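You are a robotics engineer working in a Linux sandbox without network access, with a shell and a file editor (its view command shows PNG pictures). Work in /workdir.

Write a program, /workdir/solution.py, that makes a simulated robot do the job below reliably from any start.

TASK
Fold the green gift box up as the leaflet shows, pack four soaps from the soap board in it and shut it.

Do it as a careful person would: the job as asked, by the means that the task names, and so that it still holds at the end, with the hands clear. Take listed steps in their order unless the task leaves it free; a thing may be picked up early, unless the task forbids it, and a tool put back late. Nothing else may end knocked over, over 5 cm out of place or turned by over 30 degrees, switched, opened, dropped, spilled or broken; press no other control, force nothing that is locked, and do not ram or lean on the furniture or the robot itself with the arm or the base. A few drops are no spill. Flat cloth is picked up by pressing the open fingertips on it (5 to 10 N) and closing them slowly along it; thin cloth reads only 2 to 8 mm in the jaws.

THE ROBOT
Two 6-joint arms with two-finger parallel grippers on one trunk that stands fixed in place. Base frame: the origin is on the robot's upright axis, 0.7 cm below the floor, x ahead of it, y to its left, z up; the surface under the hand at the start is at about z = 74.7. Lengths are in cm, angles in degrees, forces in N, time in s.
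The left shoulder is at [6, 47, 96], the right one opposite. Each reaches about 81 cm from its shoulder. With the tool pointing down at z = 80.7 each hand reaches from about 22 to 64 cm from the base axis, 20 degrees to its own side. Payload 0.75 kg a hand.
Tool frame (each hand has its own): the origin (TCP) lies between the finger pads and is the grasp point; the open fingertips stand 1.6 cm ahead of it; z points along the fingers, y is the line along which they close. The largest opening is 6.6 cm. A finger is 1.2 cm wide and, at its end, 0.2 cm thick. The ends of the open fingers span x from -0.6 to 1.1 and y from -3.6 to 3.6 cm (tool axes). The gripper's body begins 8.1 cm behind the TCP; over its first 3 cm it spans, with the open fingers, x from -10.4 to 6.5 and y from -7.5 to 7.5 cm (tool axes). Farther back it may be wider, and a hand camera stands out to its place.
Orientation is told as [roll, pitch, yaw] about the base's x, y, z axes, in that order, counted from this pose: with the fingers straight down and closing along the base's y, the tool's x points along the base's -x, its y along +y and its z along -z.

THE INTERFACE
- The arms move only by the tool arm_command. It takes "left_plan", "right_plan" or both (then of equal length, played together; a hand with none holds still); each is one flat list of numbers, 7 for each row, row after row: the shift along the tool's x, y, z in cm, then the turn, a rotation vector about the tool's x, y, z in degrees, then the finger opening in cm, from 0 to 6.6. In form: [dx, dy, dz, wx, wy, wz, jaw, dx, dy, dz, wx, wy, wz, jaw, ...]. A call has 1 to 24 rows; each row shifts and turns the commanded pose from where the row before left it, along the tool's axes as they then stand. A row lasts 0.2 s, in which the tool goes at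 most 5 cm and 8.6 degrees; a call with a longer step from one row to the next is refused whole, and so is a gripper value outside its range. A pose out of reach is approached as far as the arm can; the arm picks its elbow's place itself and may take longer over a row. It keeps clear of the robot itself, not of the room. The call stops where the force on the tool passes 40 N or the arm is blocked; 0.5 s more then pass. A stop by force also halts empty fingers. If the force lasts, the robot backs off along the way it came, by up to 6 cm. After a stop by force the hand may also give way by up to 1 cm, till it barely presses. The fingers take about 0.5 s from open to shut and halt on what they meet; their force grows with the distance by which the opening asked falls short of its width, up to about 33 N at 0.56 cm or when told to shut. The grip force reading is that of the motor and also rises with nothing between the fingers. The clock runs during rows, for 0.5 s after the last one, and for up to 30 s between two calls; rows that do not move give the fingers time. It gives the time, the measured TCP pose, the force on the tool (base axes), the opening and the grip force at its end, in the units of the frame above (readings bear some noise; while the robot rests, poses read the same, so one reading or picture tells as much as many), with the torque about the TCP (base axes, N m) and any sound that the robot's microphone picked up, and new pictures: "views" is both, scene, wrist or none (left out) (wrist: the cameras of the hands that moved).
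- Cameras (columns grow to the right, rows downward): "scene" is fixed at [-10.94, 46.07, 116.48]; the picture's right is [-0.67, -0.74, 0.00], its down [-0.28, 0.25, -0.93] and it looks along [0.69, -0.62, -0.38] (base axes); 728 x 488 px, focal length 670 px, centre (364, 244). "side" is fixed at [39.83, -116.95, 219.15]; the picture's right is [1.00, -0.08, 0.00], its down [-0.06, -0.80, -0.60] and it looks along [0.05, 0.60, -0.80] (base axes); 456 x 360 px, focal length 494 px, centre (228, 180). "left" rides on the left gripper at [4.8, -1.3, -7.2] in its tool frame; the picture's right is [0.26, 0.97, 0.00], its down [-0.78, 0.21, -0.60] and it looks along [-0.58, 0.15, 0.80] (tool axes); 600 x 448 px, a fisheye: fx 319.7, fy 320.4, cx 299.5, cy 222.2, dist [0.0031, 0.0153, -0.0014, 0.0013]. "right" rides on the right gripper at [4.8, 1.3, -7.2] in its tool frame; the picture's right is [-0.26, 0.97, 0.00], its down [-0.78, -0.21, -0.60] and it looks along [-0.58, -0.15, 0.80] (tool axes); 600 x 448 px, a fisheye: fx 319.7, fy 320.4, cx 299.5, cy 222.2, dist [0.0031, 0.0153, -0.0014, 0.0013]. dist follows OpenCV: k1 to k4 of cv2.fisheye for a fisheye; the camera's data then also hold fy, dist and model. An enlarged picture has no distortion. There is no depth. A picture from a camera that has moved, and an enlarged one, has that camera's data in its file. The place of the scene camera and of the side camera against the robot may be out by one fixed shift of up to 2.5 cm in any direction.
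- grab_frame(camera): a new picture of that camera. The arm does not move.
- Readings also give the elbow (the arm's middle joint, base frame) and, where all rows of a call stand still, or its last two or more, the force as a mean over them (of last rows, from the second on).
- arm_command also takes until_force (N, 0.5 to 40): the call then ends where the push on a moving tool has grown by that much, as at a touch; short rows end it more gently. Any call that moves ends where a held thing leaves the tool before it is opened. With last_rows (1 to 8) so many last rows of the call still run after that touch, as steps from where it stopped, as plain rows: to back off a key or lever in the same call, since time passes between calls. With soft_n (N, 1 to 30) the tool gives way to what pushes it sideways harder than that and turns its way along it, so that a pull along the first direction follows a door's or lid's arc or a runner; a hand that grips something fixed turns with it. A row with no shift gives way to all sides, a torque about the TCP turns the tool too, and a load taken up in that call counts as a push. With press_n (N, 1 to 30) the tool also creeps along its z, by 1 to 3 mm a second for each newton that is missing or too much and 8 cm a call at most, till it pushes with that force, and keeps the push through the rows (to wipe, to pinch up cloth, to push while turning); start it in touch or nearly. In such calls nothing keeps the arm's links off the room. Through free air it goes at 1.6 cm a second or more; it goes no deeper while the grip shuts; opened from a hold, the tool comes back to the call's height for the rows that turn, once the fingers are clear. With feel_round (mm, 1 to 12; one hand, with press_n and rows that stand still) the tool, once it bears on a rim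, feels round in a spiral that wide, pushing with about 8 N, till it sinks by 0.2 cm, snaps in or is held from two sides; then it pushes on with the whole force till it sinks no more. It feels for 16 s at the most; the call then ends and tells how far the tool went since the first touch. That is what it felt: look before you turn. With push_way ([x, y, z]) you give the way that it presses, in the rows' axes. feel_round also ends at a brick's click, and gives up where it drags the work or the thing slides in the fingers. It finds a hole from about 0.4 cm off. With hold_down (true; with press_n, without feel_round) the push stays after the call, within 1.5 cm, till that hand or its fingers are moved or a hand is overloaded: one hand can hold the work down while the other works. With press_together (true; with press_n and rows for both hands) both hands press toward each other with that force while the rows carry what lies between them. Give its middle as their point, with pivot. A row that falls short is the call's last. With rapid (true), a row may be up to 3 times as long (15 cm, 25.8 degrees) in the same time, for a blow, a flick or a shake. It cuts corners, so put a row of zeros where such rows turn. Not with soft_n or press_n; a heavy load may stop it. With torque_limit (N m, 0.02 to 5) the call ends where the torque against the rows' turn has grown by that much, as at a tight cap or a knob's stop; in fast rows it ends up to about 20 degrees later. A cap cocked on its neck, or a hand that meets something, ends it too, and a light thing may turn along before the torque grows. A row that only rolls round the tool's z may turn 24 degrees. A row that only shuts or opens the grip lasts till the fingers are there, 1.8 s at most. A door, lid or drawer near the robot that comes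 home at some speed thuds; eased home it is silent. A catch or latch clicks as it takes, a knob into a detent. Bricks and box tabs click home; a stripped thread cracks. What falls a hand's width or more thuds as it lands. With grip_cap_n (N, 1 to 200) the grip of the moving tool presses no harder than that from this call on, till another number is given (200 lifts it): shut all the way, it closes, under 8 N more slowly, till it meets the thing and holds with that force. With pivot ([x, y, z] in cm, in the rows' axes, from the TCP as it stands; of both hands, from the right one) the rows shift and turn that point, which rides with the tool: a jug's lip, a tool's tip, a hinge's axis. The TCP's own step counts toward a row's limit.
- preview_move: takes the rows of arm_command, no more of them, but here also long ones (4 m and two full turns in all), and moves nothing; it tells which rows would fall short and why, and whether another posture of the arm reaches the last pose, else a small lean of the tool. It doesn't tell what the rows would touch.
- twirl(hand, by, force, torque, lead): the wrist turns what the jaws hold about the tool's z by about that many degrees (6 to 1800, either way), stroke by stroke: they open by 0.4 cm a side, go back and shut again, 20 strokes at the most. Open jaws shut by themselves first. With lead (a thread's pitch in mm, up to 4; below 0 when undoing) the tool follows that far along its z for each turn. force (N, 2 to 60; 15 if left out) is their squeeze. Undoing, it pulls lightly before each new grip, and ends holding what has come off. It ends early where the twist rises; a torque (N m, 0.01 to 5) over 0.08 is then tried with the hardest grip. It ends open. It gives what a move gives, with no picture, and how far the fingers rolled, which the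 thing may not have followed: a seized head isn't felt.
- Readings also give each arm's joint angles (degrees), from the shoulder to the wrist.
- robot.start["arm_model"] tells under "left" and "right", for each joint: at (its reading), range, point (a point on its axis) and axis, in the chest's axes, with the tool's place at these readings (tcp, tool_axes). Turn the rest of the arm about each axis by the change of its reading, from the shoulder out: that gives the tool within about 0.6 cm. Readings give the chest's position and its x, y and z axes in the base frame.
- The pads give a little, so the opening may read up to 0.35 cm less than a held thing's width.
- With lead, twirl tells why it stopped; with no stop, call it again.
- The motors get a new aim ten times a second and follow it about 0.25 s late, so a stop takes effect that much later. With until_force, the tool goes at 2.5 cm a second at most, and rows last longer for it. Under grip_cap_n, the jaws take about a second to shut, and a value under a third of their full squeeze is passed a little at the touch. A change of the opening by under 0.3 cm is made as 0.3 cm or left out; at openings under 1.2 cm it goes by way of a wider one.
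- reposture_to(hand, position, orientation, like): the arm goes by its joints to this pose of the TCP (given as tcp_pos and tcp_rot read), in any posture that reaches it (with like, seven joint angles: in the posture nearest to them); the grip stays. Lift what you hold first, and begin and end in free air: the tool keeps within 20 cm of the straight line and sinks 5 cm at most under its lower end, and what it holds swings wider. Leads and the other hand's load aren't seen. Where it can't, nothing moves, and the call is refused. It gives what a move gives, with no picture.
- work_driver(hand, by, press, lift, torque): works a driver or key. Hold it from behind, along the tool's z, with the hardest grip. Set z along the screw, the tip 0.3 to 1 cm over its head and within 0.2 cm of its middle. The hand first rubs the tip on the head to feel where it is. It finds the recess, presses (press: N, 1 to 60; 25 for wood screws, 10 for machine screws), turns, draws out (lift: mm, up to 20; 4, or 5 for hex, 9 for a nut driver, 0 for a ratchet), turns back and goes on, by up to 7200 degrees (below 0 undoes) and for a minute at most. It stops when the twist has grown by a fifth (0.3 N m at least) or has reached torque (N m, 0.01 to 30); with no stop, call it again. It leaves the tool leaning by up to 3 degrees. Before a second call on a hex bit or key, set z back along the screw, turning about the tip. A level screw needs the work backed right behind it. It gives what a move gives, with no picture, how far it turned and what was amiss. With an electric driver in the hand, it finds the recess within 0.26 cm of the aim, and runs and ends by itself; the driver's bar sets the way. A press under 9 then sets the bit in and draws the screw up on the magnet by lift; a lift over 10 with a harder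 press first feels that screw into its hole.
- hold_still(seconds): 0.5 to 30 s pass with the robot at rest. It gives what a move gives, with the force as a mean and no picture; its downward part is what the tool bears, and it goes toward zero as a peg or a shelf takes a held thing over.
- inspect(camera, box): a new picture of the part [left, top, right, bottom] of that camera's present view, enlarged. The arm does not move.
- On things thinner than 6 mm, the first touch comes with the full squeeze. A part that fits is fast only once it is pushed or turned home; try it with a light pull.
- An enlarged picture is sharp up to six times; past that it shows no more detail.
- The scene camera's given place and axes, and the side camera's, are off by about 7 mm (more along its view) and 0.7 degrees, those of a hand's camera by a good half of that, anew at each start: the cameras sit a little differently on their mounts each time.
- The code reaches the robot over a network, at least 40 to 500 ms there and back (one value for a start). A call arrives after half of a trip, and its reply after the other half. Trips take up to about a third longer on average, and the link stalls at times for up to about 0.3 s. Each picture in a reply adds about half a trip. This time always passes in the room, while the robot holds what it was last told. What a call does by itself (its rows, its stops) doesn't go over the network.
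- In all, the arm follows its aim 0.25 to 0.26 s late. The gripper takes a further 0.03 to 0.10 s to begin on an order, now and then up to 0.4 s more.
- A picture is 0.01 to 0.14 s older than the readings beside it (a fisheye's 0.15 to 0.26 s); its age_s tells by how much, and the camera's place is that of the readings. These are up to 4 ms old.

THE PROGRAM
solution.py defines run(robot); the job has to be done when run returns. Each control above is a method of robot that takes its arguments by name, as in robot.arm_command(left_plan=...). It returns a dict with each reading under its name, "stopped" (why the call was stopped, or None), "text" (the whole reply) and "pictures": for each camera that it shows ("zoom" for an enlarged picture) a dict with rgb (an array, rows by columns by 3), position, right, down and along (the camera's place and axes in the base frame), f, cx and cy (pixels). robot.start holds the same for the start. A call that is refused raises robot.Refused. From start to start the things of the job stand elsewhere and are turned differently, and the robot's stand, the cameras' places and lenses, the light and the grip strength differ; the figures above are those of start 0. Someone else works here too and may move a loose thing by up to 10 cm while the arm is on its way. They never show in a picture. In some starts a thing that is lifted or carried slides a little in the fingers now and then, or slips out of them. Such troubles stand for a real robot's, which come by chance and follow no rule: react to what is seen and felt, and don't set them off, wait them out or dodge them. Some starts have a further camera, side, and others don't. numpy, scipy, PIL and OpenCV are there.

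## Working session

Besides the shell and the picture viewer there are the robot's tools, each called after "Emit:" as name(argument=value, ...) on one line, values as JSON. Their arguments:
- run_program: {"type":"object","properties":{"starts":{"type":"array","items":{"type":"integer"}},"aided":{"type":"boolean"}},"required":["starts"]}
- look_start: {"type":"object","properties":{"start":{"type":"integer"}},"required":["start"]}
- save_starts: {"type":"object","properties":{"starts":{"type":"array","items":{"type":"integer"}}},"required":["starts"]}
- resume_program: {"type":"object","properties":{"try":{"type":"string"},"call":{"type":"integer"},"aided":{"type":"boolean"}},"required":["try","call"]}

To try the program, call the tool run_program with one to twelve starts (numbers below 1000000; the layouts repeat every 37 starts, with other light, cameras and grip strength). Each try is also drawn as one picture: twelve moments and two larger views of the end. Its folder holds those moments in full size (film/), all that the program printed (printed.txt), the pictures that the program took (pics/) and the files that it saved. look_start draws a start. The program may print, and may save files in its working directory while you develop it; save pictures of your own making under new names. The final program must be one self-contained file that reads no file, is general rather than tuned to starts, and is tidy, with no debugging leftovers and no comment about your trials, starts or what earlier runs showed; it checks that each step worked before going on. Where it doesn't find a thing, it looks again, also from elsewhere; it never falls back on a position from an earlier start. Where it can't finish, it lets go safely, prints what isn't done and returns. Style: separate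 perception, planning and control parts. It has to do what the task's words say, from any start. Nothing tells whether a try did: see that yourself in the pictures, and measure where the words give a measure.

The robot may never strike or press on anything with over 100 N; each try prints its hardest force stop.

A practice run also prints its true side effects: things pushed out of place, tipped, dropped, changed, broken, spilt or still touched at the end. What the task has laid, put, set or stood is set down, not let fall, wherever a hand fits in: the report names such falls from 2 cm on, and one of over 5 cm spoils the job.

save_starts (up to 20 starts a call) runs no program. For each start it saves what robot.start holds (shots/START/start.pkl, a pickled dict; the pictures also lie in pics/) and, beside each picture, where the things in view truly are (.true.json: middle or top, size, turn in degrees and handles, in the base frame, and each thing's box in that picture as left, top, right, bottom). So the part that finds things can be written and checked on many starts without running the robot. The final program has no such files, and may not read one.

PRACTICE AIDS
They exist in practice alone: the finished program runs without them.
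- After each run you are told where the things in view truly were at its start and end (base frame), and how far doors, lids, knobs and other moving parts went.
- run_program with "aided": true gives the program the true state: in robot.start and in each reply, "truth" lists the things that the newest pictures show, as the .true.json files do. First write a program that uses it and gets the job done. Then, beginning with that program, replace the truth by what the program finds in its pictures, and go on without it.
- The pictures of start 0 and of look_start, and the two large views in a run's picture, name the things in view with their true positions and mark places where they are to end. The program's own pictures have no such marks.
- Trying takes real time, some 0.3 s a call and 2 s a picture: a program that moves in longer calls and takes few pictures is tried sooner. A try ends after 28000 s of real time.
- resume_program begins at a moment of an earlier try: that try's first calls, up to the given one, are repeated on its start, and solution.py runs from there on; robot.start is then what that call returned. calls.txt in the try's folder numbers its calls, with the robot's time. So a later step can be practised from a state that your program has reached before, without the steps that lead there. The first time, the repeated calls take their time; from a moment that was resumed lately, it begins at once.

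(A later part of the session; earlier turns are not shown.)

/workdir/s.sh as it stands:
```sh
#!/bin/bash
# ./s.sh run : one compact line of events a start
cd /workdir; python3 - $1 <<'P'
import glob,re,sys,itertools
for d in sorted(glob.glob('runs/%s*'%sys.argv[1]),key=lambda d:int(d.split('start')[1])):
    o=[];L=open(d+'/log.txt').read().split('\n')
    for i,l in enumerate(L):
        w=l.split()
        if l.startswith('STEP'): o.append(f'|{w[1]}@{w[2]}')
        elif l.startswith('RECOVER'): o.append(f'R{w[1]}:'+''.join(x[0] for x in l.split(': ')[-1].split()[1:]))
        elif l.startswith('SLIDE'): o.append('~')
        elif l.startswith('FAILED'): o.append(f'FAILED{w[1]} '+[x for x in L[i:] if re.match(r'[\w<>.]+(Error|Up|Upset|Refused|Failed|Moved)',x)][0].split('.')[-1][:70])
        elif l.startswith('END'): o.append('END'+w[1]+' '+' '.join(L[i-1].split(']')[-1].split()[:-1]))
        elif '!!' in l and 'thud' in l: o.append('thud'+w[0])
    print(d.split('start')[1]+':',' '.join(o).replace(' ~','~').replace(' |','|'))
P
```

Emit:
run_program(starts=[109,97,98,105,107,111,112,138,113,114,146,120], aided=true)

```text
start 109: the program ran to its end; ended at 2201 s after 1033 calls; force stops 0; side effects: none; picture: runs/103_start109/film.png
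truly, at the start (base frame, cm): green gift box middle [54.0, -32.4, 73.6], turned 166.0 degrees; soap middle [52.7, 4.6, 75.3], turned -151.0 degrees; green gift box inside top [53.9, -32.6, 73.8], turned 166.0 degrees; soap middle [45.7, 18.0, 75.3], turned -150.0 degrees; soap middle [49.9, 11.7, 75.3], turned -155.0 degrees; soap middle [56.9, -1.8, 75.3], turned -154.0 degrees; green gift box right front ear middle [44.6, -18.9, 73.6], turned to -0.0 degrees (shut 90.0, open 0.0); green gift box right side middle [41.9, -29.3, 73.6], turned to 0.0 degrees (shut 90.0, open 0.0); soap board middle [51.3, 8.1, 73.9], turned -152.0 degrees; green gift box front wall middle [56.6, -21.8, 73.6], turned to -0.0 degrees (shut 90.0, open 0.0); green gift box right back ear middle [39.3, -39.8, 73.6], turned to 0.0 degrees (shut 90.0, open 0.0); green gift box wall top middle [57.4, -18.8, 73.6], turned to -0.0 degrees (shut 90.0, open 0.0); green gift box inner wall middle [58.2, -15.9, 73.6], turned to -0.0 degrees (shut 90.0, open 0.0); green gift box back wall middle [51.3, -43.0, 73.6], turned to -0.0 degrees (shut 90.0, open 0.0); green gift box right lid wing middle [37.7, -50.6, 73.6], turned to 0.0 degrees (shut 90.0, open 0.0); green gift box left front ear middle [68.6, -25.0, 73.6], turned to -0.0 degrees (shut 90.0, open 0.0)
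truly, at the end (base frame, cm): green gift box back wall middle [39.8, -23.8, 76.4], turned to 87.8 degrees (shut 90.0, open 0.0); green gift box lid middle [41.3, -16.4, 78.9], turned to 94.1 degrees (shut 90.0, open 0.0); green gift box right lid wing middle [32.3, -14.3, 76.8], turned to 90.0 degrees (shut 90.0, open 0.0); green gift box right side middle [32.0, -13.8, 76.4], turned to 90.9 degrees (shut 90.0, open 0.0)
truly, parts that move: green gift box right front ear turns from 90 (shut) to 0 (open) degrees: -0 at the start, -23.9 to 144.4 on the way, 89.6 at the end; green gift box right side turns from 90 (shut) to 0 (open) degrees: 0 at the start, 0 to 146.6 on the way, 90.9 at the end; green gift box front wall turns from 90 (shut) to 0 (open) degrees: -0 at the start, -1.4 to 90.5 on the way, 89.6 at the end; green gift box right back ear turns from 90 (shut) to 0 (open) degrees: 0 at the start, -24.2 to 150.6 on the way, 89.5 at the end; green gift box wall top turns from 90 (shut) to 0 (open) degrees: -0 at the start, -0.1 to 82.1 on the way, 81.6 at the end; green gift box inner wall turns from 90 (shut) to 0 (open) degrees: -0 at the start, -0 to 128 on the way, 97.6 at the end; green gift box back wall turns from 90 (shut) to 0 (open) degrees: -0 at the start, -2.6 to 90.5 on the way, 87.8 at the end; green gift box right lid wing turns from 90 (shut) to 0 (open) degrees: 0 at the start, 0 to 153.6 on the way, 90 at the end

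start 97: the program ran to its end; ended at 2726 s after 1168 calls; force stops 0; side effects: none; picture: runs/103_start97/film.png
truly, at the start (base frame, cm): green gift box middle [43.4, -15.8, 75.0], turned -175.0 degrees; soap middle [34.0, 29.3, 76.7], turned 42.0 degrees; green gift box inside top [43.4, -16.0, 75.2], turned -175.0 degrees; soap middle [39.8, 24.4, 76.7], turned 45.0 degrees; soap middle [44.5, 18.4, 76.7], turned 41.0 degrees; soap middle [50.4, 13.5, 76.7], turned 46.0 degrees; soap board middle [42.2, 21.4, 75.3], turned 44.0 degrees; green gift box right front ear middle [30.2, -6.0, 75.0], turned to -0.0 degrees (shut 90.0, open 0.0); green gift box wall top middle [42.3, -1.8, 75.0], turned to -0.0 degrees (shut 90.0, open 0.0); green gift box front wall middle [42.5, -4.9, 75.0], turned to -0.0 degrees (shut 90.0, open 0.0); green gift box inner wall middle [42.0, 1.2, 75.0], turned to -0.0 degrees (shut 90.0, open 0.0); green gift box right side middle [31.0, -16.8, 75.0], turned to 0.0 degrees (shut 90.0, open 0.0); green gift box right back ear middle [31.8, -27.5, 75.0], turned to 0.0 degrees (shut 90.0, open 0.0); green gift box left front ear middle [54.9, -4.1, 75.0], turned to -0.0 degrees (shut 90.0, open 0.0); green gift box back wall middle [44.2, -26.7, 75.0], turned to -0.0 degrees (shut 90.0, open 0.0); green gift box left side middle [55.7, -14.8, 75.0], turned to 0.0 degrees (shut 90.0, open 0.0)
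truly, at the end (base frame, cm): green gift box middle [39.9, -15.5, 75.0], turned 180.0 degrees; green gift box inside top [39.9, -15.6, 75.2], turned 180.0 degrees; green gift box right back ear middle [33.1, -23.3, 77.8], turned to 89.5 degrees (shut 90.0, open 0.0); green gift box back wall middle [39.8, -23.7, 77.8], turned to 87.8 degrees (shut 90.0, open 0.0); green gift box lid middle [39.9, -16.2, 80.3], turned to 93.5 degrees (shut 90.0, open 0.0); green gift box right lid wing middle [30.9, -15.8, 78.2], turned to 96.5 degrees (shut 90.0, open 0.0); green gift box right side middle [30.2, -15.4, 77.8], turned to 89.7 degrees (shut 90.0, open 0.0); soap board middle [42.2, 21.6, 75.3], turned 44.0 degrees
truly, parts that move: green gift box right front ear turns from 90 (shut) to 0 (open) degrees: -0 at the start, -25.1 to 142.6 on the way, 89.6 at the end; green gift box wall top turns from 90 (shut) to 0 (open) degrees: -0 at the start, -0.2 to 80.5 on the way, 80.1 at the end; green gift box front wall turns from 90 (shut) to 0 (open) degrees: -0 at the start, -1.2 to 90.5 on the way, 89.6 at the end; green gift box inner wall turns from 90 (shut) to 0 (open) degrees: -0 at the start, -0 to 129 on the way, 99 at the end; green gift box right side turns from 90 (shut) to 0 (open) degrees: 0 at the start, 0 to 147 on the way, 89.7 at the end; green gift box right back ear turns from 90 (shut) to 0 (open) degrees: 0 at the start, -25.4 to 149.7 on the way, 89.5 at the end; green gift box left front ear turns from 90 (shut) to 0 (open) degrees: -0 at the start, -11.6 to 144.5 on the way, 89.6 at the end; green gift box back wall turns from 90 (shut) to 0 (open) degrees: -0 at the start, -1.7 to 90.5 on the way, 87.8 at the end

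start 98: the program ran to its end; ended at 2399 s after 1076 calls; force stops 0; side effects: none; picture: runs/103_start98/film.png
truly, at the start (base frame, cm): green gift box middle [43.8, -15.7, 74.2], turned -172.0 degrees; soap middle [29.9, 9.2, 75.8], turned -66.0 degrees; green gift box inside top [43.9, -15.8, 74.3], turned -172.0 degrees; soap middle [43.9, 14.9, 75.8], turned -67.0 degrees; soap middle [50.7, 18.5, 75.8], turned -70.0 degrees; soap middle [36.6, 12.8, 75.8], turned -71.0 degrees; green gift box right front ear middle [30.1, -6.7, 74.2], turned to -0.0 degrees (shut 90.0, open 0.0); green gift box front wall middle [42.3, -4.8, 74.2], turned to -0.0 degrees (shut 90.0, open 0.0); green gift box wall top middle [41.9, -1.8, 74.2], turned to -0.0 degrees (shut 90.0, open 0.0); green gift box right side middle [31.5, -17.4, 74.2], turned to 0.0 degrees (shut 90.0, open 0.0); green gift box inner wall middle [41.5, 1.2, 74.2], turned to -0.0 degrees (shut 90.0, open 0.0); green gift box right back ear middle [33.0, -28.0, 74.2], turned to 0.0 degrees (shut 90.0, open 0.0); green gift box left front ear middle [54.6, -3.3, 74.2], turned to -0.0 degrees (shut 90.0, open 0.0); green gift box back wall middle [45.3, -26.5, 74.2], turned to -0.0 degrees (shut 90.0, open 0.0); soap board middle [40.3, 13.8, 74.4], turned -68.0 degrees; green gift box left side middle [56.1, -14.0, 74.2], turned to 0.0 degrees (shut 90.0, open 0.0)
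truly, at the end (base frame, cm): green gift box middle [38.2, -18.3, 74.2], turned -170.0 degrees; green gift box inside top [38.2, -18.5, 74.3], turned -170.0 degrees; green gift box right back ear middle [32.9, -27.2, 76.9], turned to 89.5 degrees (shut 90.0, open 0.0); green gift box back wall middle [39.6, -26.4, 76.9], turned to 87.8 degrees (shut 90.0, open 0.0); green gift box right lid wing middle [29.1, -20.4, 77.2], turned to 88.2 degrees (shut 90.0, open 0.0); green gift box lid middle [38.3, -19.0, 79.4], turned to 94.3 degrees (shut 90.0, open 0.0); green gift box right side middle [28.6, -20.0, 76.9], turned to 89.7 degrees (shut 90.0, open 0.0); green gift box wall top middle [36.8, -10.6, 79.7], turned to 77.5 degrees (shut 90.0, open 0.0)
truly, parts that move: green gift box right front ear turns from 90 (shut) to 0 (open) degrees: -0 at the start, -40.6 to 142.2 on the way, 89.6 at the end; green gift box front wall turns from 90 (shut) to 0 (open) degrees: -0 at the start, -1.7 to 90.5 on the way, 89.6 at the end; green gift box wall top turns from 90 (shut) to 0 (open) degrees: -0 at the start, -0.1 to 82 on the way, 77.5 at the end; green gift box right side turns from 90 (shut) to 0 (open) degrees: 0 at the start, 0 to 151.8 on the way, 89.7 at the end; green gift box inner wall turns from 90 (shut) to 0 (open) degrees: -0 at the start, -0 to 122.9 on the way, 101.5 at the end; green gift box right back ear turns from 90 (shut) to 0 (open) degrees: 0 at the start, -40.9 to 149 on the way, 89.5 at the end; green gift box left front ear turns from 90 (shut) to 0 (open) degrees: -0 at the start, -17 to 148.6 on the way, 89.6 at the end; green gift box back wall turns from 90 (shut) to 0 (open) degrees: -0 at the start, -2.3 to 90.5 on the way, 87.8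 at the end

start 105: the program ran to its end; ended at 2480 s after 1153 calls; force stops 1, the hardest at 59 N; side effects: none; picture: runs/103_start105/film.png
truly, at the start (base frame, cm): green gift box middle [48.4, -24.7, 74.7], turned -178.0 degrees; soap middle [38.4, 5.9, 76.4], turned -57.0 degrees; green gift box inside top [48.5, -24.8, 74.9], turned -178.0 degrees; soap middle [44.5, 10.5, 76.4], turned -62.0 degrees; soap middle [51.4, 13.8, 76.4], turned -58.0 degrees; soap middle [57.5, 18.4, 76.4], turned -61.0 degrees; green gift box right side middle [36.0, -25.0, 74.7], turned to 0.0 degrees (shut 90.0, open 0.0); green gift box right front ear middle [35.7, -14.3, 74.7], turned to -0.0 degrees (shut 90.0, open 0.0); green gift box front wall middle [48.1, -13.7, 74.7], turned to -0.0 degrees (shut 90.0, open 0.0); green gift box wall top middle [48.0, -10.7, 74.7], turned to -0.0 degrees (shut 90.0, open 0.0); green gift box inner wall middle [47.9, -7.6, 74.7], turned to 0.0 degrees (shut 90.0, open 0.0); green gift box right back ear middle [36.4, -35.8, 74.7], turned to 0.0 degrees (shut 90.0, open 0.0); green gift box back wall middle [48.8, -35.6, 74.7], turned to -0.0 degrees (shut 90.0, open 0.0); green gift box left side middle [60.9, -24.3, 74.7], turned to 0.0 degrees (shut 90.0, open 0.0); green gift box left front ear middle [60.5, -13.5, 74.7], turned to -0.0 degrees (shut 90.0, open 0.0); soap board middle [47.9, 12.2, 75.0], turned -59.0 degrees
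truly, at the end (base frame, cm): green gift box middle [38.8, -16.7, 74.7], turned 168.0 degrees; green gift box inside top [38.8, -16.8, 74.9], turned 168.0 degrees; green gift box back wall middle [37.2, -24.7, 77.5], turned to 87.8 degrees (shut 90.0, open 0.0); green gift box lid middle [38.7, -17.3, 80.1], turned to 93.4 degrees (shut 90.0, open 0.0); green gift box right lid wing middle [29.8, -15.2, 77.9], turned to 90.7 degrees (shut 90.0, open 0.0); green gift box right side middle [29.4, -14.7, 77.5], turned to 89.6 degrees (shut 90.0, open 0.0); green gift box left side middle [48.3, -18.6, 77.5], turned to 89.6 degrees (shut 90.0, open 0.0)
truly, parts that move: green gift box right side turns from 90 (shut) to 0 (open) degrees: 0 at the start, 0 to 160.3 on the way, 89.6 at the end; green gift box right front ear turns from 90 (shut) to 0 (open) degrees: -0 at the start, -69.6 to 140.3 on the way, 89.6 at the end; green gift box front wall turns from 90 (shut) to 0 (open) degrees: -0 at the start, -5.2 to 90.5 on the way, 89.5 at the end; green gift box wall top turns from 90 (shut) to 0 (open) degrees: -0 at the start, -0.1 to 86.3 on the way, 85.9 at the end; green gift box inner wall turns from 90 (shut) to 0 (open) degrees: 0 at the start, 0 to 129.4 on the way, 93.3 at the end; green gift box right back ear turns from 90 (shut) to 0 (open) degrees: 0 at the start, -69.8 to 148.1 on the way, 89.5 at the end; green gift box back wall turns from 90 (shut) to 0 (open) degrees: -0 at the start, -2.8 to 90.4 on the way, 87.8 at the end; green gift box left side turns from 90 (shut) to 0 (open) degrees: 0 at the start, 0 to 145 on the way, 89.6 at the end

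start 107: the program ran to its end; ended at 2294 s after 1127 calls; force stops 1, the hardest at 42 N; side effects: none; picture: runs/103_start107/film.png
truly, at the start (base frame, cm): green gift box middle [45.9, -25.8, 74.2], turned 160.0 degrees; soap middle [53.8, 15.4, 75.8], turned -70.0 degrees; green gift box inside top [45.8, -26.0, 74.3], turned 160.0 degrees; soap middle [39.7, 9.7, 75.8], turned -71.0 degrees; soap middle [33.0, 6.1, 75.8], turned -66.0 degrees; soap middle [47.1, 11.8, 75.8], turned -67.0 degrees; soap board middle [43.4, 10.8, 74.4], turned -68.0 degrees; green gift box back wall middle [42.2, -36.1, 74.2], turned to -0.0 degrees (shut 90.0, open 0.0); green gift box right side middle [34.2, -21.6, 74.2], turned to 0.0 degrees (shut 90.0, open 0.0); green gift box right back ear middle [30.6, -31.8, 74.2], turned to 0.0 degrees (shut 90.0, open 0.0); green gift box right front ear middle [37.8, -11.5, 74.2], turned to -0.0 degrees (shut 90.0, open 0.0); green gift box front wall middle [49.6, -15.5, 74.2], turned to -0.0 degrees (shut 90.0, open 0.0); green gift box left side middle [57.6, -30.0, 74.2], turned to 0.0 degrees (shut 90.0, open 0.0); green gift box left back ear middle [54.0, -40.1, 74.2], turned to 0.0 degrees (shut 90.0, open 0.0); green gift box lid middle [38.7, -45.9, 74.2], turned to 0.0 degrees (shut 90.0, open 0.0); green gift box wall top middle [50.6, -12.6, 74.2], turned to -0.0 degrees (shut 90.0, open 0.0)
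truly, at the end (base frame, cm): green gift box middle [34.9, -20.3, 74.2], turned -179.0 degrees; soap middle [39.0, -23.6, 75.3], turned -178.0 degrees; green gift box inside top [34.9, -20.5, 74.3], turned -179.0 degrees; soap middle [30.9, -23.8, 75.3], turned 1.0 degrees; soap middle [38.9, -17.8, 75.3], turned -179.0 degrees; soap middle [30.8, -17.9, 75.3], turned -179.0 degrees; green gift box lid flap middle [35.4, -45.3, 88.7], turned to 56.4 degrees (shut 90.0, open 0.0); green gift box right lid wing middle [26.3, -38.4, 83.8], turned to 98.0 degrees (shut 90.0, open 0.0); green gift box lid middle [35.2, -39.2, 81.9], turned to -0.5 degrees (shut 90.0, open 0.0); green gift box left lid wing middle [44.4, -38.1, 83.8], turned to 90.3 degrees (shut 90.0, open 0.0); green gift box right back ear middle [28.3, -28.4, 77.0], turned to 87.2 degrees (shut 90.0, open 0.0); green gift box back wall middle [35.1, -30.7, 75.8], turned to 36.2 degrees (shut 90.0, open 0.0); green gift box left back ear middle [41.8, -28.2, 77.0], turned to 86.6 degrees (shut 90.0, open 0.0); green gift box right side middle [25.2, -20.5, 77.0], turned to 89.4 degrees (shut 90.0, open 0.0); green gift box left side middle [44.6, -20.2, 77.0], turned to 88.7 degrees (shut 90.0, open 0.0); green gift box wall top middle [34.8, -12.5, 79.8], turned to 76.3 degrees (shut 90.0, open 0.0)
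truly, parts that move: green gift box back wall turns from 90 (shut) to 0 (open) degrees: -0 at the start, -1.6 to 87.8 on the way, 36.2 at the end; green gift box right side turns from 90 (shut) to 0 (open) degrees: 0 at the start, 0 to 154.7 on the way, 89.4 at the end; green gift box right back ear turns from 90 (shut) to 0 (open) degrees: 0 at the start, -50.9 to 147.9 on the way, 87.2 at the end; green gift box right front ear turns from 90 (shut) to 0 (open) degrees: -0 at the start, -50.6 to 137.4 on the way, 89.6 at the end; green gift box front wall turns from 90 (shut) to 0 (open) degrees: -0 at the start, -1.6 to 90.5 on the way, 89.7 at the end; green gift box left side turns from 90 (shut) to 0 (open) degrees: 0 at the start, 0 to 148.3 on the way, 88.7 at the end; green gift box left back ear turns from 90 (shut) to 0 (open) degrees: 0 at the start, -28 to 146.8 on the way, 86.6 at the end; green gift box lid turns from 90 (shut) to 0 (open) degrees: 0 at the start, -1 to 9.5 on the way, -0.5 at the end

start 111: the program ran to its end; ended at 2326 s after 1109 calls; force stops 0; side effects: none; picture: runs/103_start111/film.png
truly, at the start (base frame, cm): green gift box middle [52.2, -22.2, 74.8], turned -165.0 degrees; soap middle [45.3, 19.5, 76.4], turned 131.0 degrees; green gift box inside top [52.2, -22.3, 74.9], turned -165.0 degrees; soap middle [39.3, 14.8, 76.4], turned 135.0 degrees; soap middle [50.1, 25.4, 76.4], turned 136.0 degrees; soap middle [34.4, 8.9, 76.4], turned 132.0 degrees; green gift box right front ear middle [37.4, -14.9, 74.8], turned to -0.0 degrees (shut 90.0, open 0.0); green gift box right side middle [40.2, -25.3, 74.8], turned to 0.0 degrees (shut 90.0, open 0.0); green gift box wall top middle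 [48.6, -8.6, 74.8], turned to -0.0 degrees (shut 90.0, open 0.0); green gift box inner wall middle [47.8, -5.7, 74.8], turned to -0.0 degrees (shut 90.0, open 0.0); green gift box front wall middle [49.4, -11.6, 74.8], turned to -0.0 degrees (shut 90.0, open 0.0); soap board middle [42.3, 17.1, 75.0], turned 134.0 degrees; green gift box right back ear middle [42.9, -35.7, 74.8], turned to 0.0 degrees (shut 90.0, open 0.0); green gift box left front ear middle [61.4, -8.6, 74.8], turned to -0.0 degrees (shut 90.0, open 0.0); green gift box back wall middle [55.0, -32.7, 74.8], turned to -0.0 degrees (shut 90.0, open 0.0); green gift box left side middle [64.2, -19.0, 74.8], turned to 0.0 degrees (shut 90.0, open 0.0)
truly, at the end (base frame, cm): green gift box inside top [38.1, -15.6, 74.9], turned -171.0 degrees; green gift box right back ear middle [32.7, -24.2, 77.5], turned to 89.5 degrees (shut 90.0, open 0.0); green gift box back wall middle [39.4, -23.6, 77.5], turned to 87.8 degrees (shut 90.0, open 0.0); green gift box right lid wing middle [29.3, -17.3, 78.0], turned to 95.8 degrees (shut 90.0, open 0.0); green gift box lid middle [38.2, -16.1, 80.1], turned to 93.2 degrees (shut 90.0, open 0.0); green gift box right side middle [28.5, -17.0, 77.5], turned to 89.7 degrees (shut 90.0, open 0.0); soap board middle [42.3, 17.1, 75.0], turned 134.0 degrees
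truly, parts that move: green gift box right front ear turns from 90 (shut) to 0 (open) degrees: -0 at the start, -37 to 141.3 on the way, 89.6 at the end; green gift box right side turns from 90 (shut) to 0 (open) degrees: 0 at the start, 0 to 150.8 on the way, 89.7 at the end; green gift box wall top turns from 90 (shut) to 0 (open) degrees: -0 at the start, -0.1 to 80.7 on the way, 78.4 at the end; green gift box inner wall turns from 90 (shut) to 0 (open) degrees: -0 at the start, -0 to 125.4 on the way, 100.7 at the end; green gift box front wall turns from 90 (shut) to 0 (open) degrees: -0 at the start, -1.3 to 90.5 on the way, 89.6 at the end; green gift box right back ear turns from 90 (shut) to 0 (open) degrees: 0 at the start, -37.4 to 150.5 on the way, 89.5 at the end; green gift box left front ear turns from 90 (shut) to 0 (open) degrees: -0 at the start, -25.3 to 140.4 on the way, 89.6 at the end; green gift box back wall turns from 90 (shut) to 0 (open) degrees: -0 at the start, -2.8 to 90.5 on the way, 87.8 at the end

start 112: the program ran to its end; ended at 2349 s after 1107 calls; force stops 0; side effects: none; picture: runs/103_start112/film.png
truly, at the start (base frame, cm): green gift box middle [46.8, -15.3, 73.5], turned 160.0 degrees; soap middle [40.1, 18.5, 75.1], turned 116.0 degrees; green gift box inside top [46.8, -15.4, 73.6], turned 160.0 degrees; soap middle [53.8, 25.0, 75.1], turned 117.0 degrees; soap middle [47.3, 21.0, 75.1], turned 112.0 degrees; soap middle [33.6, 14.5, 75.1], turned 113.0 degrees; green gift box right side middle [35.2, -11.0, 73.5], turned to 0.0 degrees (shut 90.0, open 0.0); soap board middle [43.7, 19.7, 73.7], turned 115.0 degrees; green gift box right front ear middle [38.9, -0.9, 73.5], turned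 to -0.0 degrees (shut 90.0, open 0.0); green gift box right back ear middle [31.5, -21.1, 73.5], turned to 0.0 degrees (shut 90.0, open 0.0); green gift box front wall middle [50.6, -5.0, 73.5], turned to -0.0 degrees (shut 90.0, open 0.0); green gift box back wall middle [43.1, -25.5, 73.5], turned to -0.0 degrees (shut 90.0, open 0.0); green gift box wall top middle [51.7, -2.1, 73.5], turned to -0.0 degrees (shut 90.0, open 0.0); green gift box inner wall middle [52.7, 0.8, 73.5], turned to -0.0 degrees (shut 90.0, open 0.0); green gift box right lid wing middle [28.7, -31.7, 73.5], turned to 0.0 degrees (shut 90.0, open 0.0); orange towel middle [76.6, 34.3, 76.0], its own corners [[83.6, 23.6, 73.5], [72.1, 34.3, 73.7], [79.9, 39.0, 77.1], [81.7, 27.4, 77.6]], 17% lying open
truly, at the end (base frame, cm): green gift box middle [44.5, -13.6, 73.5], turned 177.0 degrees; green gift box right back ear middle [37.4, -21.1, 76.3], turned to 89.5 degrees (shut 90.0, open 0.0); green gift box back wall middle [44.1, -21.9, 76.3], turned to 87.9 degrees (shut 90.0, open 0.0); green gift box right lid wing middle [35.6, -13.6, 76.6], turned to 97.7 degrees (shut 90.0, open 0.0); green gift box lid middle [44.5, -14.3, 78.7], turned to 94.5 degrees (shut 90.0, open 0.0); soap board middle [43.7, 19.7, 73.7], turned 115.0 degrees; green gift box right side middle [34.8, -13.1, 76.3], turned to 89.7 degrees (shut 90.0, open 0.0)
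truly, parts that move: green gift box right side turns from 90 (shut) to 0 (open) degrees: 0 at the start, 0 to 149.7 on the way, 89.7 at the end; green gift box right front ear turns from 90 (shut) to 0 (open) degrees: -0 at the start, -32.8 to 143.8 on the way, 90 at the end; green gift box right back ear turns from 90 (shut) to 0 (open) degrees: 0 at the start, -33.2 to 138.9 on the way, 89.5 at the end; green gift box front wall turns from 90 (shut) to 0 (open) degrees: -0 at the start, -2.9 to 90.5 on the way, 89.6 at the end; green gift box back wall turns from 90 (shut) to 0 (open) degrees: -0 at the start, -1.6 to 90.5 on the way, 87.9 at the end; green gift box wall top turns from 90 (shut) to 0 (open) degrees: -0 at the start, -0.1 to 80.5 on the way, 79.9 at the end; green gift box inner wall turns from 90 (shut) to 0 (open) degrees: -0 at the start, -0 to 125 on the way, 99.3 at the end; green gift box right lid wing turns from 90 (shut) to 0 (open) degrees: 0 at the start, 0 to 165.9 on the way, 97.7 at the end

start 138: the program ran to its end; ended at 5063 s after 1901 calls; force stops 0; side effects: none; picture: runs/103_start138/film.png
truly, at the start (base frame, cm): green gift box middle [41.7, -25.2, 74.6], turned -175.0 degrees; soap middle [41.7, 3.5, 76.3], turned -161.0 degrees; green gift box inside top [41.7, -25.4, 74.8], turned -175.0 degrees; soap middle [32.7, 24.4, 76.3], turned -157.0 degrees; soap middle [38.2, 10.3, 76.3], turned -158.0 degrees; soap middle [36.2, 17.7, 76.3], turned -162.0 degrees; soap board middle [37.2, 14.0, 74.9], turned -159.0 degrees; green gift box front wall middle [40.6, -14.3, 74.6], turned to -0.0 degrees (shut 90.0, open 0.0); green gift box wall top middle [40.4, -11.3, 74.6], turned to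 -0.0 degrees (shut 90.0, open 0.0); green gift box right front ear middle [28.3, -15.7, 74.6], turned to -0.0 degrees (shut 90.0, open 0.0); green gift box inner wall middle [40.1, -8.2, 74.6], turned to -0.0 degrees (shut 90.0, open 0.0); green gift box right side middle [29.3, -26.4, 74.6], turned to 0.0 degrees (shut 90.0, open 0.0); green gift box left front ear middle [53.0, -13.3, 74.6], turned to -0.0 degrees (shut 90.0, open 0.0); green gift box left side middle [54.1, -24.0, 74.6], turned to 0.0 degrees (shut 90.0, open 0.0); green gift box back wall middle [42.7, -36.1, 74.6], turned to -0.0 degrees (shut 90.0, open 0.0); green gift box right back ear middle [30.4, -37.1, 74.6], turned to 0.0 degrees (shut 90.0, open 0.0)
truly, at the end (base frame, cm): green gift box middle [32.5, -10.1, 74.6], turned 177.0 degrees; soap middle [36.5, -13.6, 75.8], turned 178.0 degrees; green gift box inside top [32.5, -10.2, 74.8], turned 177.0 degrees; soap middle [37.6, 11.5, 76.3], turned -156.0 degrees; soap middle [32.7, 25.0, 76.3], turned -157.0 degrees; soap middle [36.2, 18.2, 76.3], turned -162.0 degrees; green gift box lid flap middle [31.3, -34.1, 90.0], turned to 59.4 degrees (shut 90.0, open 0.0); green gift box lid middle [31.6, -28.5, 82.9], turned to -0.0 degrees (shut 90.0, open 0.0); green gift box right lid wing middle [22.5, -26.9, 84.8], turned to 92.3 degrees (shut 90.0, open 0.0); green gift box left lid wing middle [40.6, -27.9, 84.7], turned to 95.4 degrees (shut 90.0, open 0.0); green gift box back wall middle [32.0, -20.4, 76.4], turned to 38.8 degrees (shut 90.0, open 0.0); green gift box right back ear middle [25.3, -17.6, 77.5], turned to 88.1 degrees (shut 90.0, open 0.0); green gift box left back ear middle [38.9, -18.3, 77.4], turned to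 87.2 degrees (shut 90.0, open 0.0); soap board middle [37.2, 14.5, 74.9], turned -159.0 degrees
truly, parts that move: green gift box front wall turns from 90 (shut) to 0 (open) degrees: -0 at the start, -1.1 to 90.5 on the way, 89.6 at the end; green gift box wall top turns from 90 (shut) to 0 (open) degrees: -0 at the start, -0.2 to 80.4 on the way, 77.9 at the end; green gift box right front ear turns from 90 (shut) to 0 (open) degrees: -0 at the start, -33.4 to 143.9 on the way, 89.6 at the end; green gift box inner wall turns from 90 (shut) to 0 (open) degrees: -0 at the start, -0 to 127 on the way, 101.2 at the end; green gift box right side turns from 90 (shut) to 0 (open) degrees: 0 at the start, 0 to 149.8 on the way, 88.7 at the end; green gift box left front ear turns from 90 (shut) to 0 (open) degrees: -0 at the start, -21.1 to 134.8 on the way, 89.6 at the end; green gift box left side turns from 90 (shut) to 0 (open) degrees: 0 at the start, 0 to 145.6 on the way, 89.4 at the end; green gift box back wall turns from 90 (shut) to 0 (open) degrees: -0 at the start, -1.9 to 89 on the way, 38.8 at the end

start 113: the program ran to its end; ended at 2773 s after 1225 calls; force stops 0; side effects: none; picture: runs/103_start113/film.png
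truly, at the start (base frame, cm): green gift box middle [47.7, -25.2, 74.9], turned 161.0 degrees; soap middle [46.4, 15.9, 76.5], turned -77.0 degrees; green gift box inside top [47.6, -25.4, 75.0], turned 161.0 degrees; soap middle [31.6, 12.7, 76.5], turned -76.0 degrees; soap middle [38.9, 15.1, 76.5], turned -81.0 degrees; soap middle [53.7, 18.3, 76.5], turned -80.0 degrees; soap board middle [42.7, 15.5, 75.1], turned -78.0 degrees; green gift box right side middle [36.0, -21.2, 74.9], turned to 0.0 degrees (shut 90.0, open 0.0); green gift box right front ear middle [39.5, -11.0, 74.9], turned to -0.0 degrees (shut 90.0, open 0.0); green gift box right back ear middle [32.5, -31.3, 74.9], turned to 0.0 degrees (shut 90.0, open 0.0); green gift box front wall middle [51.3, -14.9, 74.9], turned to -0.0 degrees (shut 90.0, open 0.0); green gift box wall top middle [52.3, -12.0, 74.9], turned to -0.0 degrees (shut 90.0, open 0.0); green gift box inner wall middle [53.2, -9.1, 74.9], turned to -0.0 degrees (shut 90.0, open 0.0); green gift box back wall middle [44.1, -35.5, 74.9], turned to -0.0 degrees (shut 90.0, open 0.0); green gift box right lid wing middle [29.9, -42.0, 74.9], turned to 0.0 degrees (shut 90.0, open 0.0); green gift box lid middle [40.8, -45.4, 74.9], turned to 0.0 degrees (shut 90.0, open 0.0)
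truly, at the end (base frame, cm): green gift box inside top [41.4, -6.7, 75.0], turned 155.0 degrees; green gift box back wall middle [37.9, -14.0, 77.6], turned to 87.9 degrees (shut 90.0, open 0.0)
truly, parts that move: green gift box right side turns from 90 (shut) to 0 (open) degrees: 0 at the start, 0 to 148.6 on the way, 89.7 at the end; green gift box right front ear turns from 90 (shut) to 0 (open) degrees: -0 at the start, -28.7 to 144.5 on the way, 89.6 at the end; green gift box right back ear turns from 90 (shut) to 0 (open) degrees: 0 at the start, -29.1 to 140.2 on the way, 89.5 at the end; green gift box front wall turns from 90 (shut) to 0 (open) degrees: -0 at the start, -4.4 to 90.5 on the way, 89.5 at the end; green gift box wall top turns from 90 (shut) to 0 (open) degrees: -0 at the start, -0.1 to 84.8 on the way, 84.3 at the end; green gift box inner wall turns from 90 (shut) to 0 (open) degrees: -0 at the start, -0 to 124.1 on the way, 94.9 at the end; green gift box back wall turns from 90 (shut) to 0 (open) degrees: -0 at the start, -2.8 to 90.6 on the way, 87.9 at the end; green gift box right lid wing turns from 90 (shut) to 0 (open) degrees: 0 at the start, 0 to 153.3 on the way, 90.6 at the end

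start 114: the program ran to its end; ended at 2627 s after 1038 calls; force stops 0; side effects: none; picture: runs/103_start114/film.png
truly, at the start (base frame, cm): green gift box middle [31.9, -10.5, 74.7], turned 166.0 degrees; soap middle [37.2, 21.3, 76.3], turned 23.0 degrees; green gift box inside top [31.8, -10.7, 74.8], turned 166.0 degrees; soap middle [41.3, 14.9, 76.3], turned 28.0 degrees; soap middle [30.5, 35.0, 76.3], turned 24.0 degrees; soap middle [34.6, 28.5, 76.3], turned 27.0 degrees; green gift box right side middle [19.8, -7.5, 74.7], turned to 0.0 degrees (shut 90.0, open 0.0); green gift box front wall middle [34.6, 0.1, 74.7], turned to -0.0 degrees (shut 90.0, open 0.0); green gift box right front ear middle [22.5, 2.9, 74.7], turned to -0.0 degrees (shut 90.0, open 0.0); green gift box wall top middle [35.3, 3.1, 74.7], turned to -0.0 degrees (shut 90.0, open 0.0); green gift box inner wall middle [36.1, 6.0, 74.7], turned to -0.0 degrees (shut 90.0, open 0.0); green gift box back wall middle [29.2, -21.1, 74.7], turned to -0.0 degrees (shut 90.0, open 0.0); green gift box right back ear middle [17.2, -17.9, 74.7], turned to 0.0 degrees (shut 90.0, open 0.0); green gift box left side middle [43.9, -13.6, 74.7], turned to 0.0 degrees (shut 90.0, open 0.0); green gift box left front ear middle [46.5, -3.1, 74.7], turned to -0.0 degrees (shut 90.0, open 0.0); green gift box left back ear middle [41.3, -24.0, 74.7], turned to 0.0 degrees (shut 90.0, open 0.0)
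truly, at the end (base frame, cm): green gift box inside top [40.9, -9.9, 74.8], turned -175.0 degrees; soap board middle [35.9, 24.9, 74.9], turned 26.0 degrees; green gift box right back ear middle [34.9, -18.1, 77.5], turned to 89.5 degrees (shut 90.0, open 0.0); green gift box back wall middle [41.6, -18.0, 77.5], turned to 87.8 degrees (shut 90.0, open 0.0)
truly, parts that move: green gift box right side turns from 90 (shut) to 0 (open) degrees: 0 at the start, 0 to 154.6 on the way, 89.7 at the end; green gift box front wall turns from 90 (shut) to 0 (open) degrees: -0 at the start, -2.5 to 90.6 on the way, 89.5 at the end; green gift box right front ear turns from 90 (shut) to 0 (open) degrees: -0 at the start, -49.9 to 145.3 on the way, 89.6 at the end; green gift box wall top turns from 90 (shut) to 0 (open) degrees: -0 at the start, -0.1 to 90.6 on the way, 90.4 at the end; green gift box inner wall turns from 90 (shut) to 0 (open) degrees: -0 at the start, -0 to 123.2 on the way, 88.9 at the end; green gift box back wall turns from 90 (shut) to 0 (open) degrees: -0 at the start, -2 to 90.5 on the way, 87.8 at the end; green gift box right back ear turns from 90 (shut) to 0 (open) degrees: 0 at the start, -50.2 to 150.2 on the way, 89.5 at the end; green gift box left side turns from 90 (shut) to 0 (open) degrees: 0 at the start, 0 to 150 on the way, 89.7 at the end

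start 146: the program ran to its end; ended at 2737 s after 1110 calls; force stops 0; side effects: none; picture: runs/103_start146/film.png
truly, at the start (base frame, cm): green gift box middle [54.0, -32.4, 74.0], turned 166.0 degrees; soap middle [52.7, 4.6, 75.6], turned -151.0 degrees; green gift box inside top [53.9, -32.6, 74.1], turned 166.0 degrees; soap middle [45.7, 18.0, 75.6], turned -150.0 degrees; soap middle [49.9, 11.7, 75.6], turned -155.0 degrees; soap middle [56.9, -1.8, 75.6], turned -154.0 degrees; green gift box right front ear middle [44.6, -18.9, 74.0], turned to -0.0 degrees (shut 90.0, open 0.0); green gift box right side middle [41.9, -29.3, 74.0], turned to 0.0 degrees (shut 90.0, open 0.0); soap board middle [51.3, 8.1, 74.2], turned -152.0 degrees; green gift box right back ear middle [39.3, -39.8, 74.0], turned to 0.0 degrees (shut 90.0, open 0.0); green gift box front wall middle [56.6, -21.8, 74.0], turned to -0.0 degrees (shut 90.0, open 0.0); green gift box wall top middle [57.4, -18.8, 74.0], turned to -0.0 degrees (shut 90.0, open 0.0); green gift box inner wall middle [58.2, -15.9, 74.0], turned to -0.0 degrees (shut 90.0, open 0.0); green gift box back wall middle [51.3, -43.0, 74.0], turned to -0.0 degrees (shut 90.0, open 0.0); green gift box right lid wing middle [37.7, -50.6, 74.0], turned to 0.0 degrees (shut 90.0, open 0.0); green gift box left front ear middle [68.6, -25.0, 74.0], turned to -0.0 degrees (shut 90.0, open 0.0)
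truly, at the end (base frame, cm): green gift box middle [40.2, -14.6, 74.0], turned -177.0 degrees; green gift box inside top [40.2, -14.8, 74.1], turned -177.0 degrees; green gift box right back ear middle [33.9, -22.8, 76.8], turned to 89.5 degrees (shut 90.0, open 0.0); green gift box back wall middle [40.6, -22.9, 76.8], turned to 87.8 degrees (shut 90.0, open 0.0); green gift box right lid wing middle [31.0, -15.6, 77.0], turned to 89.3 degrees (shut 90.0, open 0.0); green gift box lid middle [40.2, -15.3, 79.2], turned to 94.4 degrees (shut 90.0, open 0.0); green gift box right side middle [30.5, -15.1, 76.8], turned to 89.7 degrees (shut 90.0, open 0.0)
truly, parts that move: green gift box right front ear turns from 90 (shut) to 0 (open) degrees: -0 at the start, -70.3 to 142.6 on the way, 89.6 at the end; green gift box right side turns from 90 (shut) to 0 (open) degrees: 0 at the start, 0 to 160.4 on the way, 89.7 at the end; green gift box right back ear turns from 90 (shut) to 0 (open) degrees: 0 at the start, -70.5 to 149.5 on the way, 89.5 at the end; green gift box front wall turns from 90 (shut) to 0 (open) degrees: -0 at the start, -1.9 to 90.5 on the way, 89.7 at the end; green gift box wall top turns from 90 (shut) to 0 (open) degrees: -0 at the start, -0.2 to 81.6 on the way, 74.9 at the end; green gift box inner wall turns from 90 (shut) to 0 (open) degrees: -0 at the start, -0 to 121.6 on the way, 104.1 at the end; green gift box back wall turns from 90 (shut) to 0 (open) degrees: -0 at the start, -1.6 to 90.6 on the way, 87.8 at the end; green gift box right lid wing turns from 90 (shut) to 0 (open) degrees: 0 at the start, 0 to 153.4 on the way, 89.3 at the end

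start 120: the program ran to its end; ended at 2552 s after 1062 calls; force stops 0; side effects: none; picture: runs/103_start120/film.png
truly, at the start (base frame, cm): green gift box middle [36.2, -20.9, 74.6], turned 148.0 degrees; soap middle [54.6, 5.6, 76.2], turned 30.0 degrees; green gift box inside top [36.1, -21.0, 74.7], turned 148.0 degrees; soap middle [47.5, 19.1, 76.2], turned 29.0 degrees; soap middle [50.4, 12.0, 76.2], turned 25.0 degrees; soap middle [43.3, 25.4, 76.2], turned 26.0 degrees; soap board middle [48.9, 15.5, 74.8], turned 28.0 degrees; green gift box right side middle [25.6, -14.3, 74.6], turned to -0.0 degrees (shut 90.0, open 0.0); green gift box right front ear middle [31.3, -5.2, 74.6], turned to -0.0 degrees (shut 90.0, open 0.0); green gift box right back ear middle [20.0, -23.5, 74.6], turned to 0.0 degrees (shut 90.0, open 0.0); green gift box front wall middle [42.0, -11.6, 74.6], turned to -0.0 degrees (shut 90.0, open 0.0); green gift box wall top middle [43.6, -9.0, 74.6], turned to -0.0 degrees (shut 90.0, open 0.0); green gift box inner wall middle [45.2, -6.4, 74.6], turned to -0.0 degrees (shut 90.0, open 0.0); green gift box back wall middle [30.4, -30.2, 74.6], turned to -0.0 degrees (shut 90.0, open 0.0); green gift box right lid wing middle [15.1, -33.3, 74.6], turned to 0.0 degrees (shut 90.0, open 0.0); green gift box left side middle [46.7, -27.4, 74.6], turned to -0.0 degrees (shut 90.0, open 0.0)
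truly, at the end (base frame, cm): green gift box middle [36.2, -14.0, 74.6], turned 179.0 degrees; green gift box inside top [36.2, -14.2, 74.7], turned 179.0 degrees; green gift box right back ear middle [29.4, -21.8, 77.4], turned to 89.5 degrees (shut 90.0, open 0.0); green gift box back wall middle [36.1, -22.3, 77.4], turned to 87.8 degrees (shut 90.0, open 0.0); green gift box lid middle [36.2, -14.7, 80.0], turned to 93.2 degrees (shut 90.0, open 0.0); green gift box right lid wing middle [27.3, -14.3, 77.9], turned to 98.8 degrees (shut 90.0, open 0.0); green gift box right side middle [26.5, -13.9, 77.4], turned to 89.7 degrees (shut 90.0, open 0.0)
truly, parts that move: green gift box right side turns from 90 (shut) to 0 (open) degrees: -0 at the start, -0 to 154.1 on the way, 89.7 at the end; green gift box right front ear turns from 90 (shut) to 0 (open) degrees: -0 at the start, -48.7 to 142.3 on the way, 89.6 at the end; green gift box right back ear turns from 90 (shut) to 0 (open) degrees: 0 at the start, -49 to 146.6 on the way, 89.5 at the end; green gift box front wall turns from 90 (shut) to 0 (open) degrees: -0 at the start, -1.3 to 90.5 on the way, 89.5 at the end; green gift box wall top turns from 90 (shut) to 0 (open) degrees: -0 at the start, -0.2 to 89 on the way, 85.3 at the end; green gift box inner wall turns from 90 (shut) to 0 (open) degrees: -0 at the start, -0 to 130.3 on the way, 94 at the end; green gift box back wall turns from 90 (shut) to 0 (open) degrees: -0 at the start, -1.5 to 90.5 on the way, 87.8 at the end; green gift box right lid wing turns from 90 (shut) to 0 (open) degrees: 0 at the start, 0 to 165.6 on the way, 98.8 at the end
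```

```bash
cd /workdir && ./s.sh 103 && tail -32 runs/103_start107/log.txt | cut -c1-190
```

```text
97: |0@0|1@79~|2@278|3@278~~|4@403|5@403|6@403|7@403|8@451~|9@613|10@673|11@735~|12@809~|13@866~|14@1100 END1168 ba=87(88) li=88(94) fl=74(86) w-=90(96)
98: |0@0|1@80~|2@246|3@246~|4@410|5@410|6@410|7@410|8@456~|9@527|10@572~|11@648~|12@710|13@754~|14@976 R980:binae END1076 ba=89(88) li=95(94) fl=70(86)
105: |0@0|1@81~|2@262|3@262~ R289:aws~~|4@442|5@442|6@442|7@442|8@475|9@552|10@599|11@662~|12@720~|13@775~ R891:sinwisb|14@1070~ END1153 ba=90(88) li=87(93) fl=74(86)
107: |0@0|1@78|2@229|3@229~~|4@356|5@356|6@356|7@356|8@404~ R487:aws|9@514|10@559|11@609~|12@683~ R709:binae|13@774~ R859:sinwisb FAILED1127 GiveUp: no soap is in sight and within reach
109: |0@0|1@58~~|2@238|3@238~~|4@364|5@364|6@364|7@364|8@410~|9@491|10@538|11@600~|12@658~~~|13@737~|14@964 END1033 ba=89(88) li=94(94) fl=71(86)
111: |0@0|1@77~~|2@256|3@256~~|4@384|5@384|6@384|7@384|8@430~|9@504|10@550~~|11@638~~|12@727~|13@802~|14@1040 END1109 ba=87(88) li=96(93) fl=71(87)
112: |0@0|1@78|2@230|3@230~~|4@358|5@358|6@358|7@358|8@405~|9@490|10@550|11@610~|12@686~|13@743~ R855:sinwisb|14@1040 END1107 ba=89(88) li=82(94) fl=88(85) w-=90(98)
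113: |0@0|1@80|2@231|3@231~~|4@384|5@384|6@384|7@384~|8@443~ R469:fhsotiw|9@596~|10@653|11@698~|12@755~~~~|13@866~|14@1095~~~~~ END1225 ba=87(88) li=90(94) fl=90(86)
114: |0@0|1@79~~|2@257|3@257~|4@421|5@421|6@421|7@421|8@468|9@545|10@577|11@638~|12@697|13@740|14@967 END1038 ba=90(88) li=94(94) fl=72(86) w+=90(98)
120: |0@0|1@79~|2@246|3@246~~|4@399|5@399|6@399|7@399|8@430~|9@554|10@585|11@631~|12@705~|13@758~|14@994 END1062 ba=88(88) li=88(93) fl=74(87) w-=91(99)
138: |0@0|1@78~|2@245|3@245~~|4@417|5@417|6@417|7@417|8@448~~~|9@680|10@727~|11@801~|12@859~~|13@928 R997:sinwisb R1072:sinwisb R1145:sinwisb R1218:sinwisb R1295:sinwisb R1370:sinwisb R1450:shso R1529:shso R1605:sinwisb R1679:sinwisb R1753:sinwisb R1831:shso FAILED1901 Failed: it did not work
146: |0@0|1@58~|2@211|3@211~~~~|4@364|5@364|6@364|7@364|8@410~|9@488|10@534|11@581~|12@638~~~~|13@734~ R898:sinwisb|14@1040 END1110 ba=86(88) li=94(94) fl=72(85)
  1097 l at [-6.4 32.4 29.8] e [-0.  -0.1 -0.4] F [ 5 -8  3] gap 6.44 /6.6 0.0 
  1101 l at [-3.9 66.7 30.5] e [0.1 0.1 0.3] F [5 0 2] gap 6.44 /6.6 0.0 B=[ 34.9 -20.3   0.9]
  1102 r at [ -3.5 -19.2  30.2] e [0.  0.1 0. ] F [-6 -1 -4] gap 6.44 /6.6 0.0 
  1104 r at [-3.5 -9.6 30.1] e [-0.1 -0.2 -0.1] F [-6 -4 -3] gap 6.44 /6.6 0.0 
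  1106 r at [-5.1 -7.5 30.4] e [0.1 0.  0.2] F [7 3 4] gap 6.44 /6.6 0.1 B=[ 34.9 -20.3   1.1]
  1108 r at [-1.   8.5 30.1] e [ 0.  -0.  -0.1] F [-7 -7 -5] gap 6.44 /6.6 0.1 B=[ 34.9 -20.3   1. ]
  1110 r at [-6.8  9.  29.9] e [ 0.1  0.1 -0.3] F [6 8 3] gap 6.44 /6.6 0.0 
  1114 r at [ -5.8 -25.5  30.3] e [-0.2 -0.2  0.1] F [6 1 2] gap 6.44 /6.6 0.1 B=[ 34.9 -20.3   0.9]
  1117 r at [-1.8  1.  20.8] e [ 0.  -0.1 -0.1] F [-3 -7  0] gap 6.44 /6.6 0.0 B=[ 34.9 -20.3   1. ]
  1118 r at [-2.6  2.9 20.4] e [-0.   0.1 -0.1] F [-2 -6  0] gap 6.44 /6.6 0.0 
  1120 r at [-5.3 -2.1 12.7] e [-0.1  0.1 -0. ] F [ 4  6 -2] gap 6.44 /6.6 0.0 
  1121 r at [ 1.1 -0.5 15.4] e [-0.1  0.1 -0.1] F [ 7  3 -2] gap 6.44 /6.6 0.0 
  1122 r at [ 5.4 -2.3 17.5] e [-0.2 -0.  -0.1] F [ 8  3 -1] gap 6.44 /6.6 0.2 
  1124 r at [ -3.2 -21.4  28.5] e [0.2 0.2 0.3] F [ 2  0 -4] gap 6.44 /6.6 0.2 B=[ 34.9 -20.3   0.9]
  1125 r at [ -5.4 -25.3  30.7] e [0.3 0.  0.5] F [ 2  1 -5] gap 6.44 /6.6 0.1 
LOOK 1127 [ 35.  -20.4   0.8] [-0.   0.1  0.2] 1s
SOAPS 1127 [ 3.9  2.3  0.4 -1.9][-0.1 -0.   0.3] [ 4.  -3.4  0.2  3.5][-0.   0.   0.1] 5s
PREPARE 1127
FAILED 1127 Traceback (most recent call last):
  File "solution.py", line 2573, in run
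    f(*args)
    ~^^^^^^^
  File "solution.py", line 2378, in pack
    self.achieve(done, packing_plans, act, 12)
    ~~~~~~~~~~~~^^^^^^^^^^^^^^^^^^^^^^^^^^^^^^
  File "solution.py", line 2169, in achieve
    act(*self.cell.prepare(plans(self.cell.box)))
    ~~~^^^^^^^^^^^^^^^^^^^^^^^^^^^^^^^^^^^^^^^^^^
  File "solution.py", line 2376, in act
    raise GiveUp("no soap is in sight and within reach")
<run_path>.GiveUp: no soap is in sight and within reach
```

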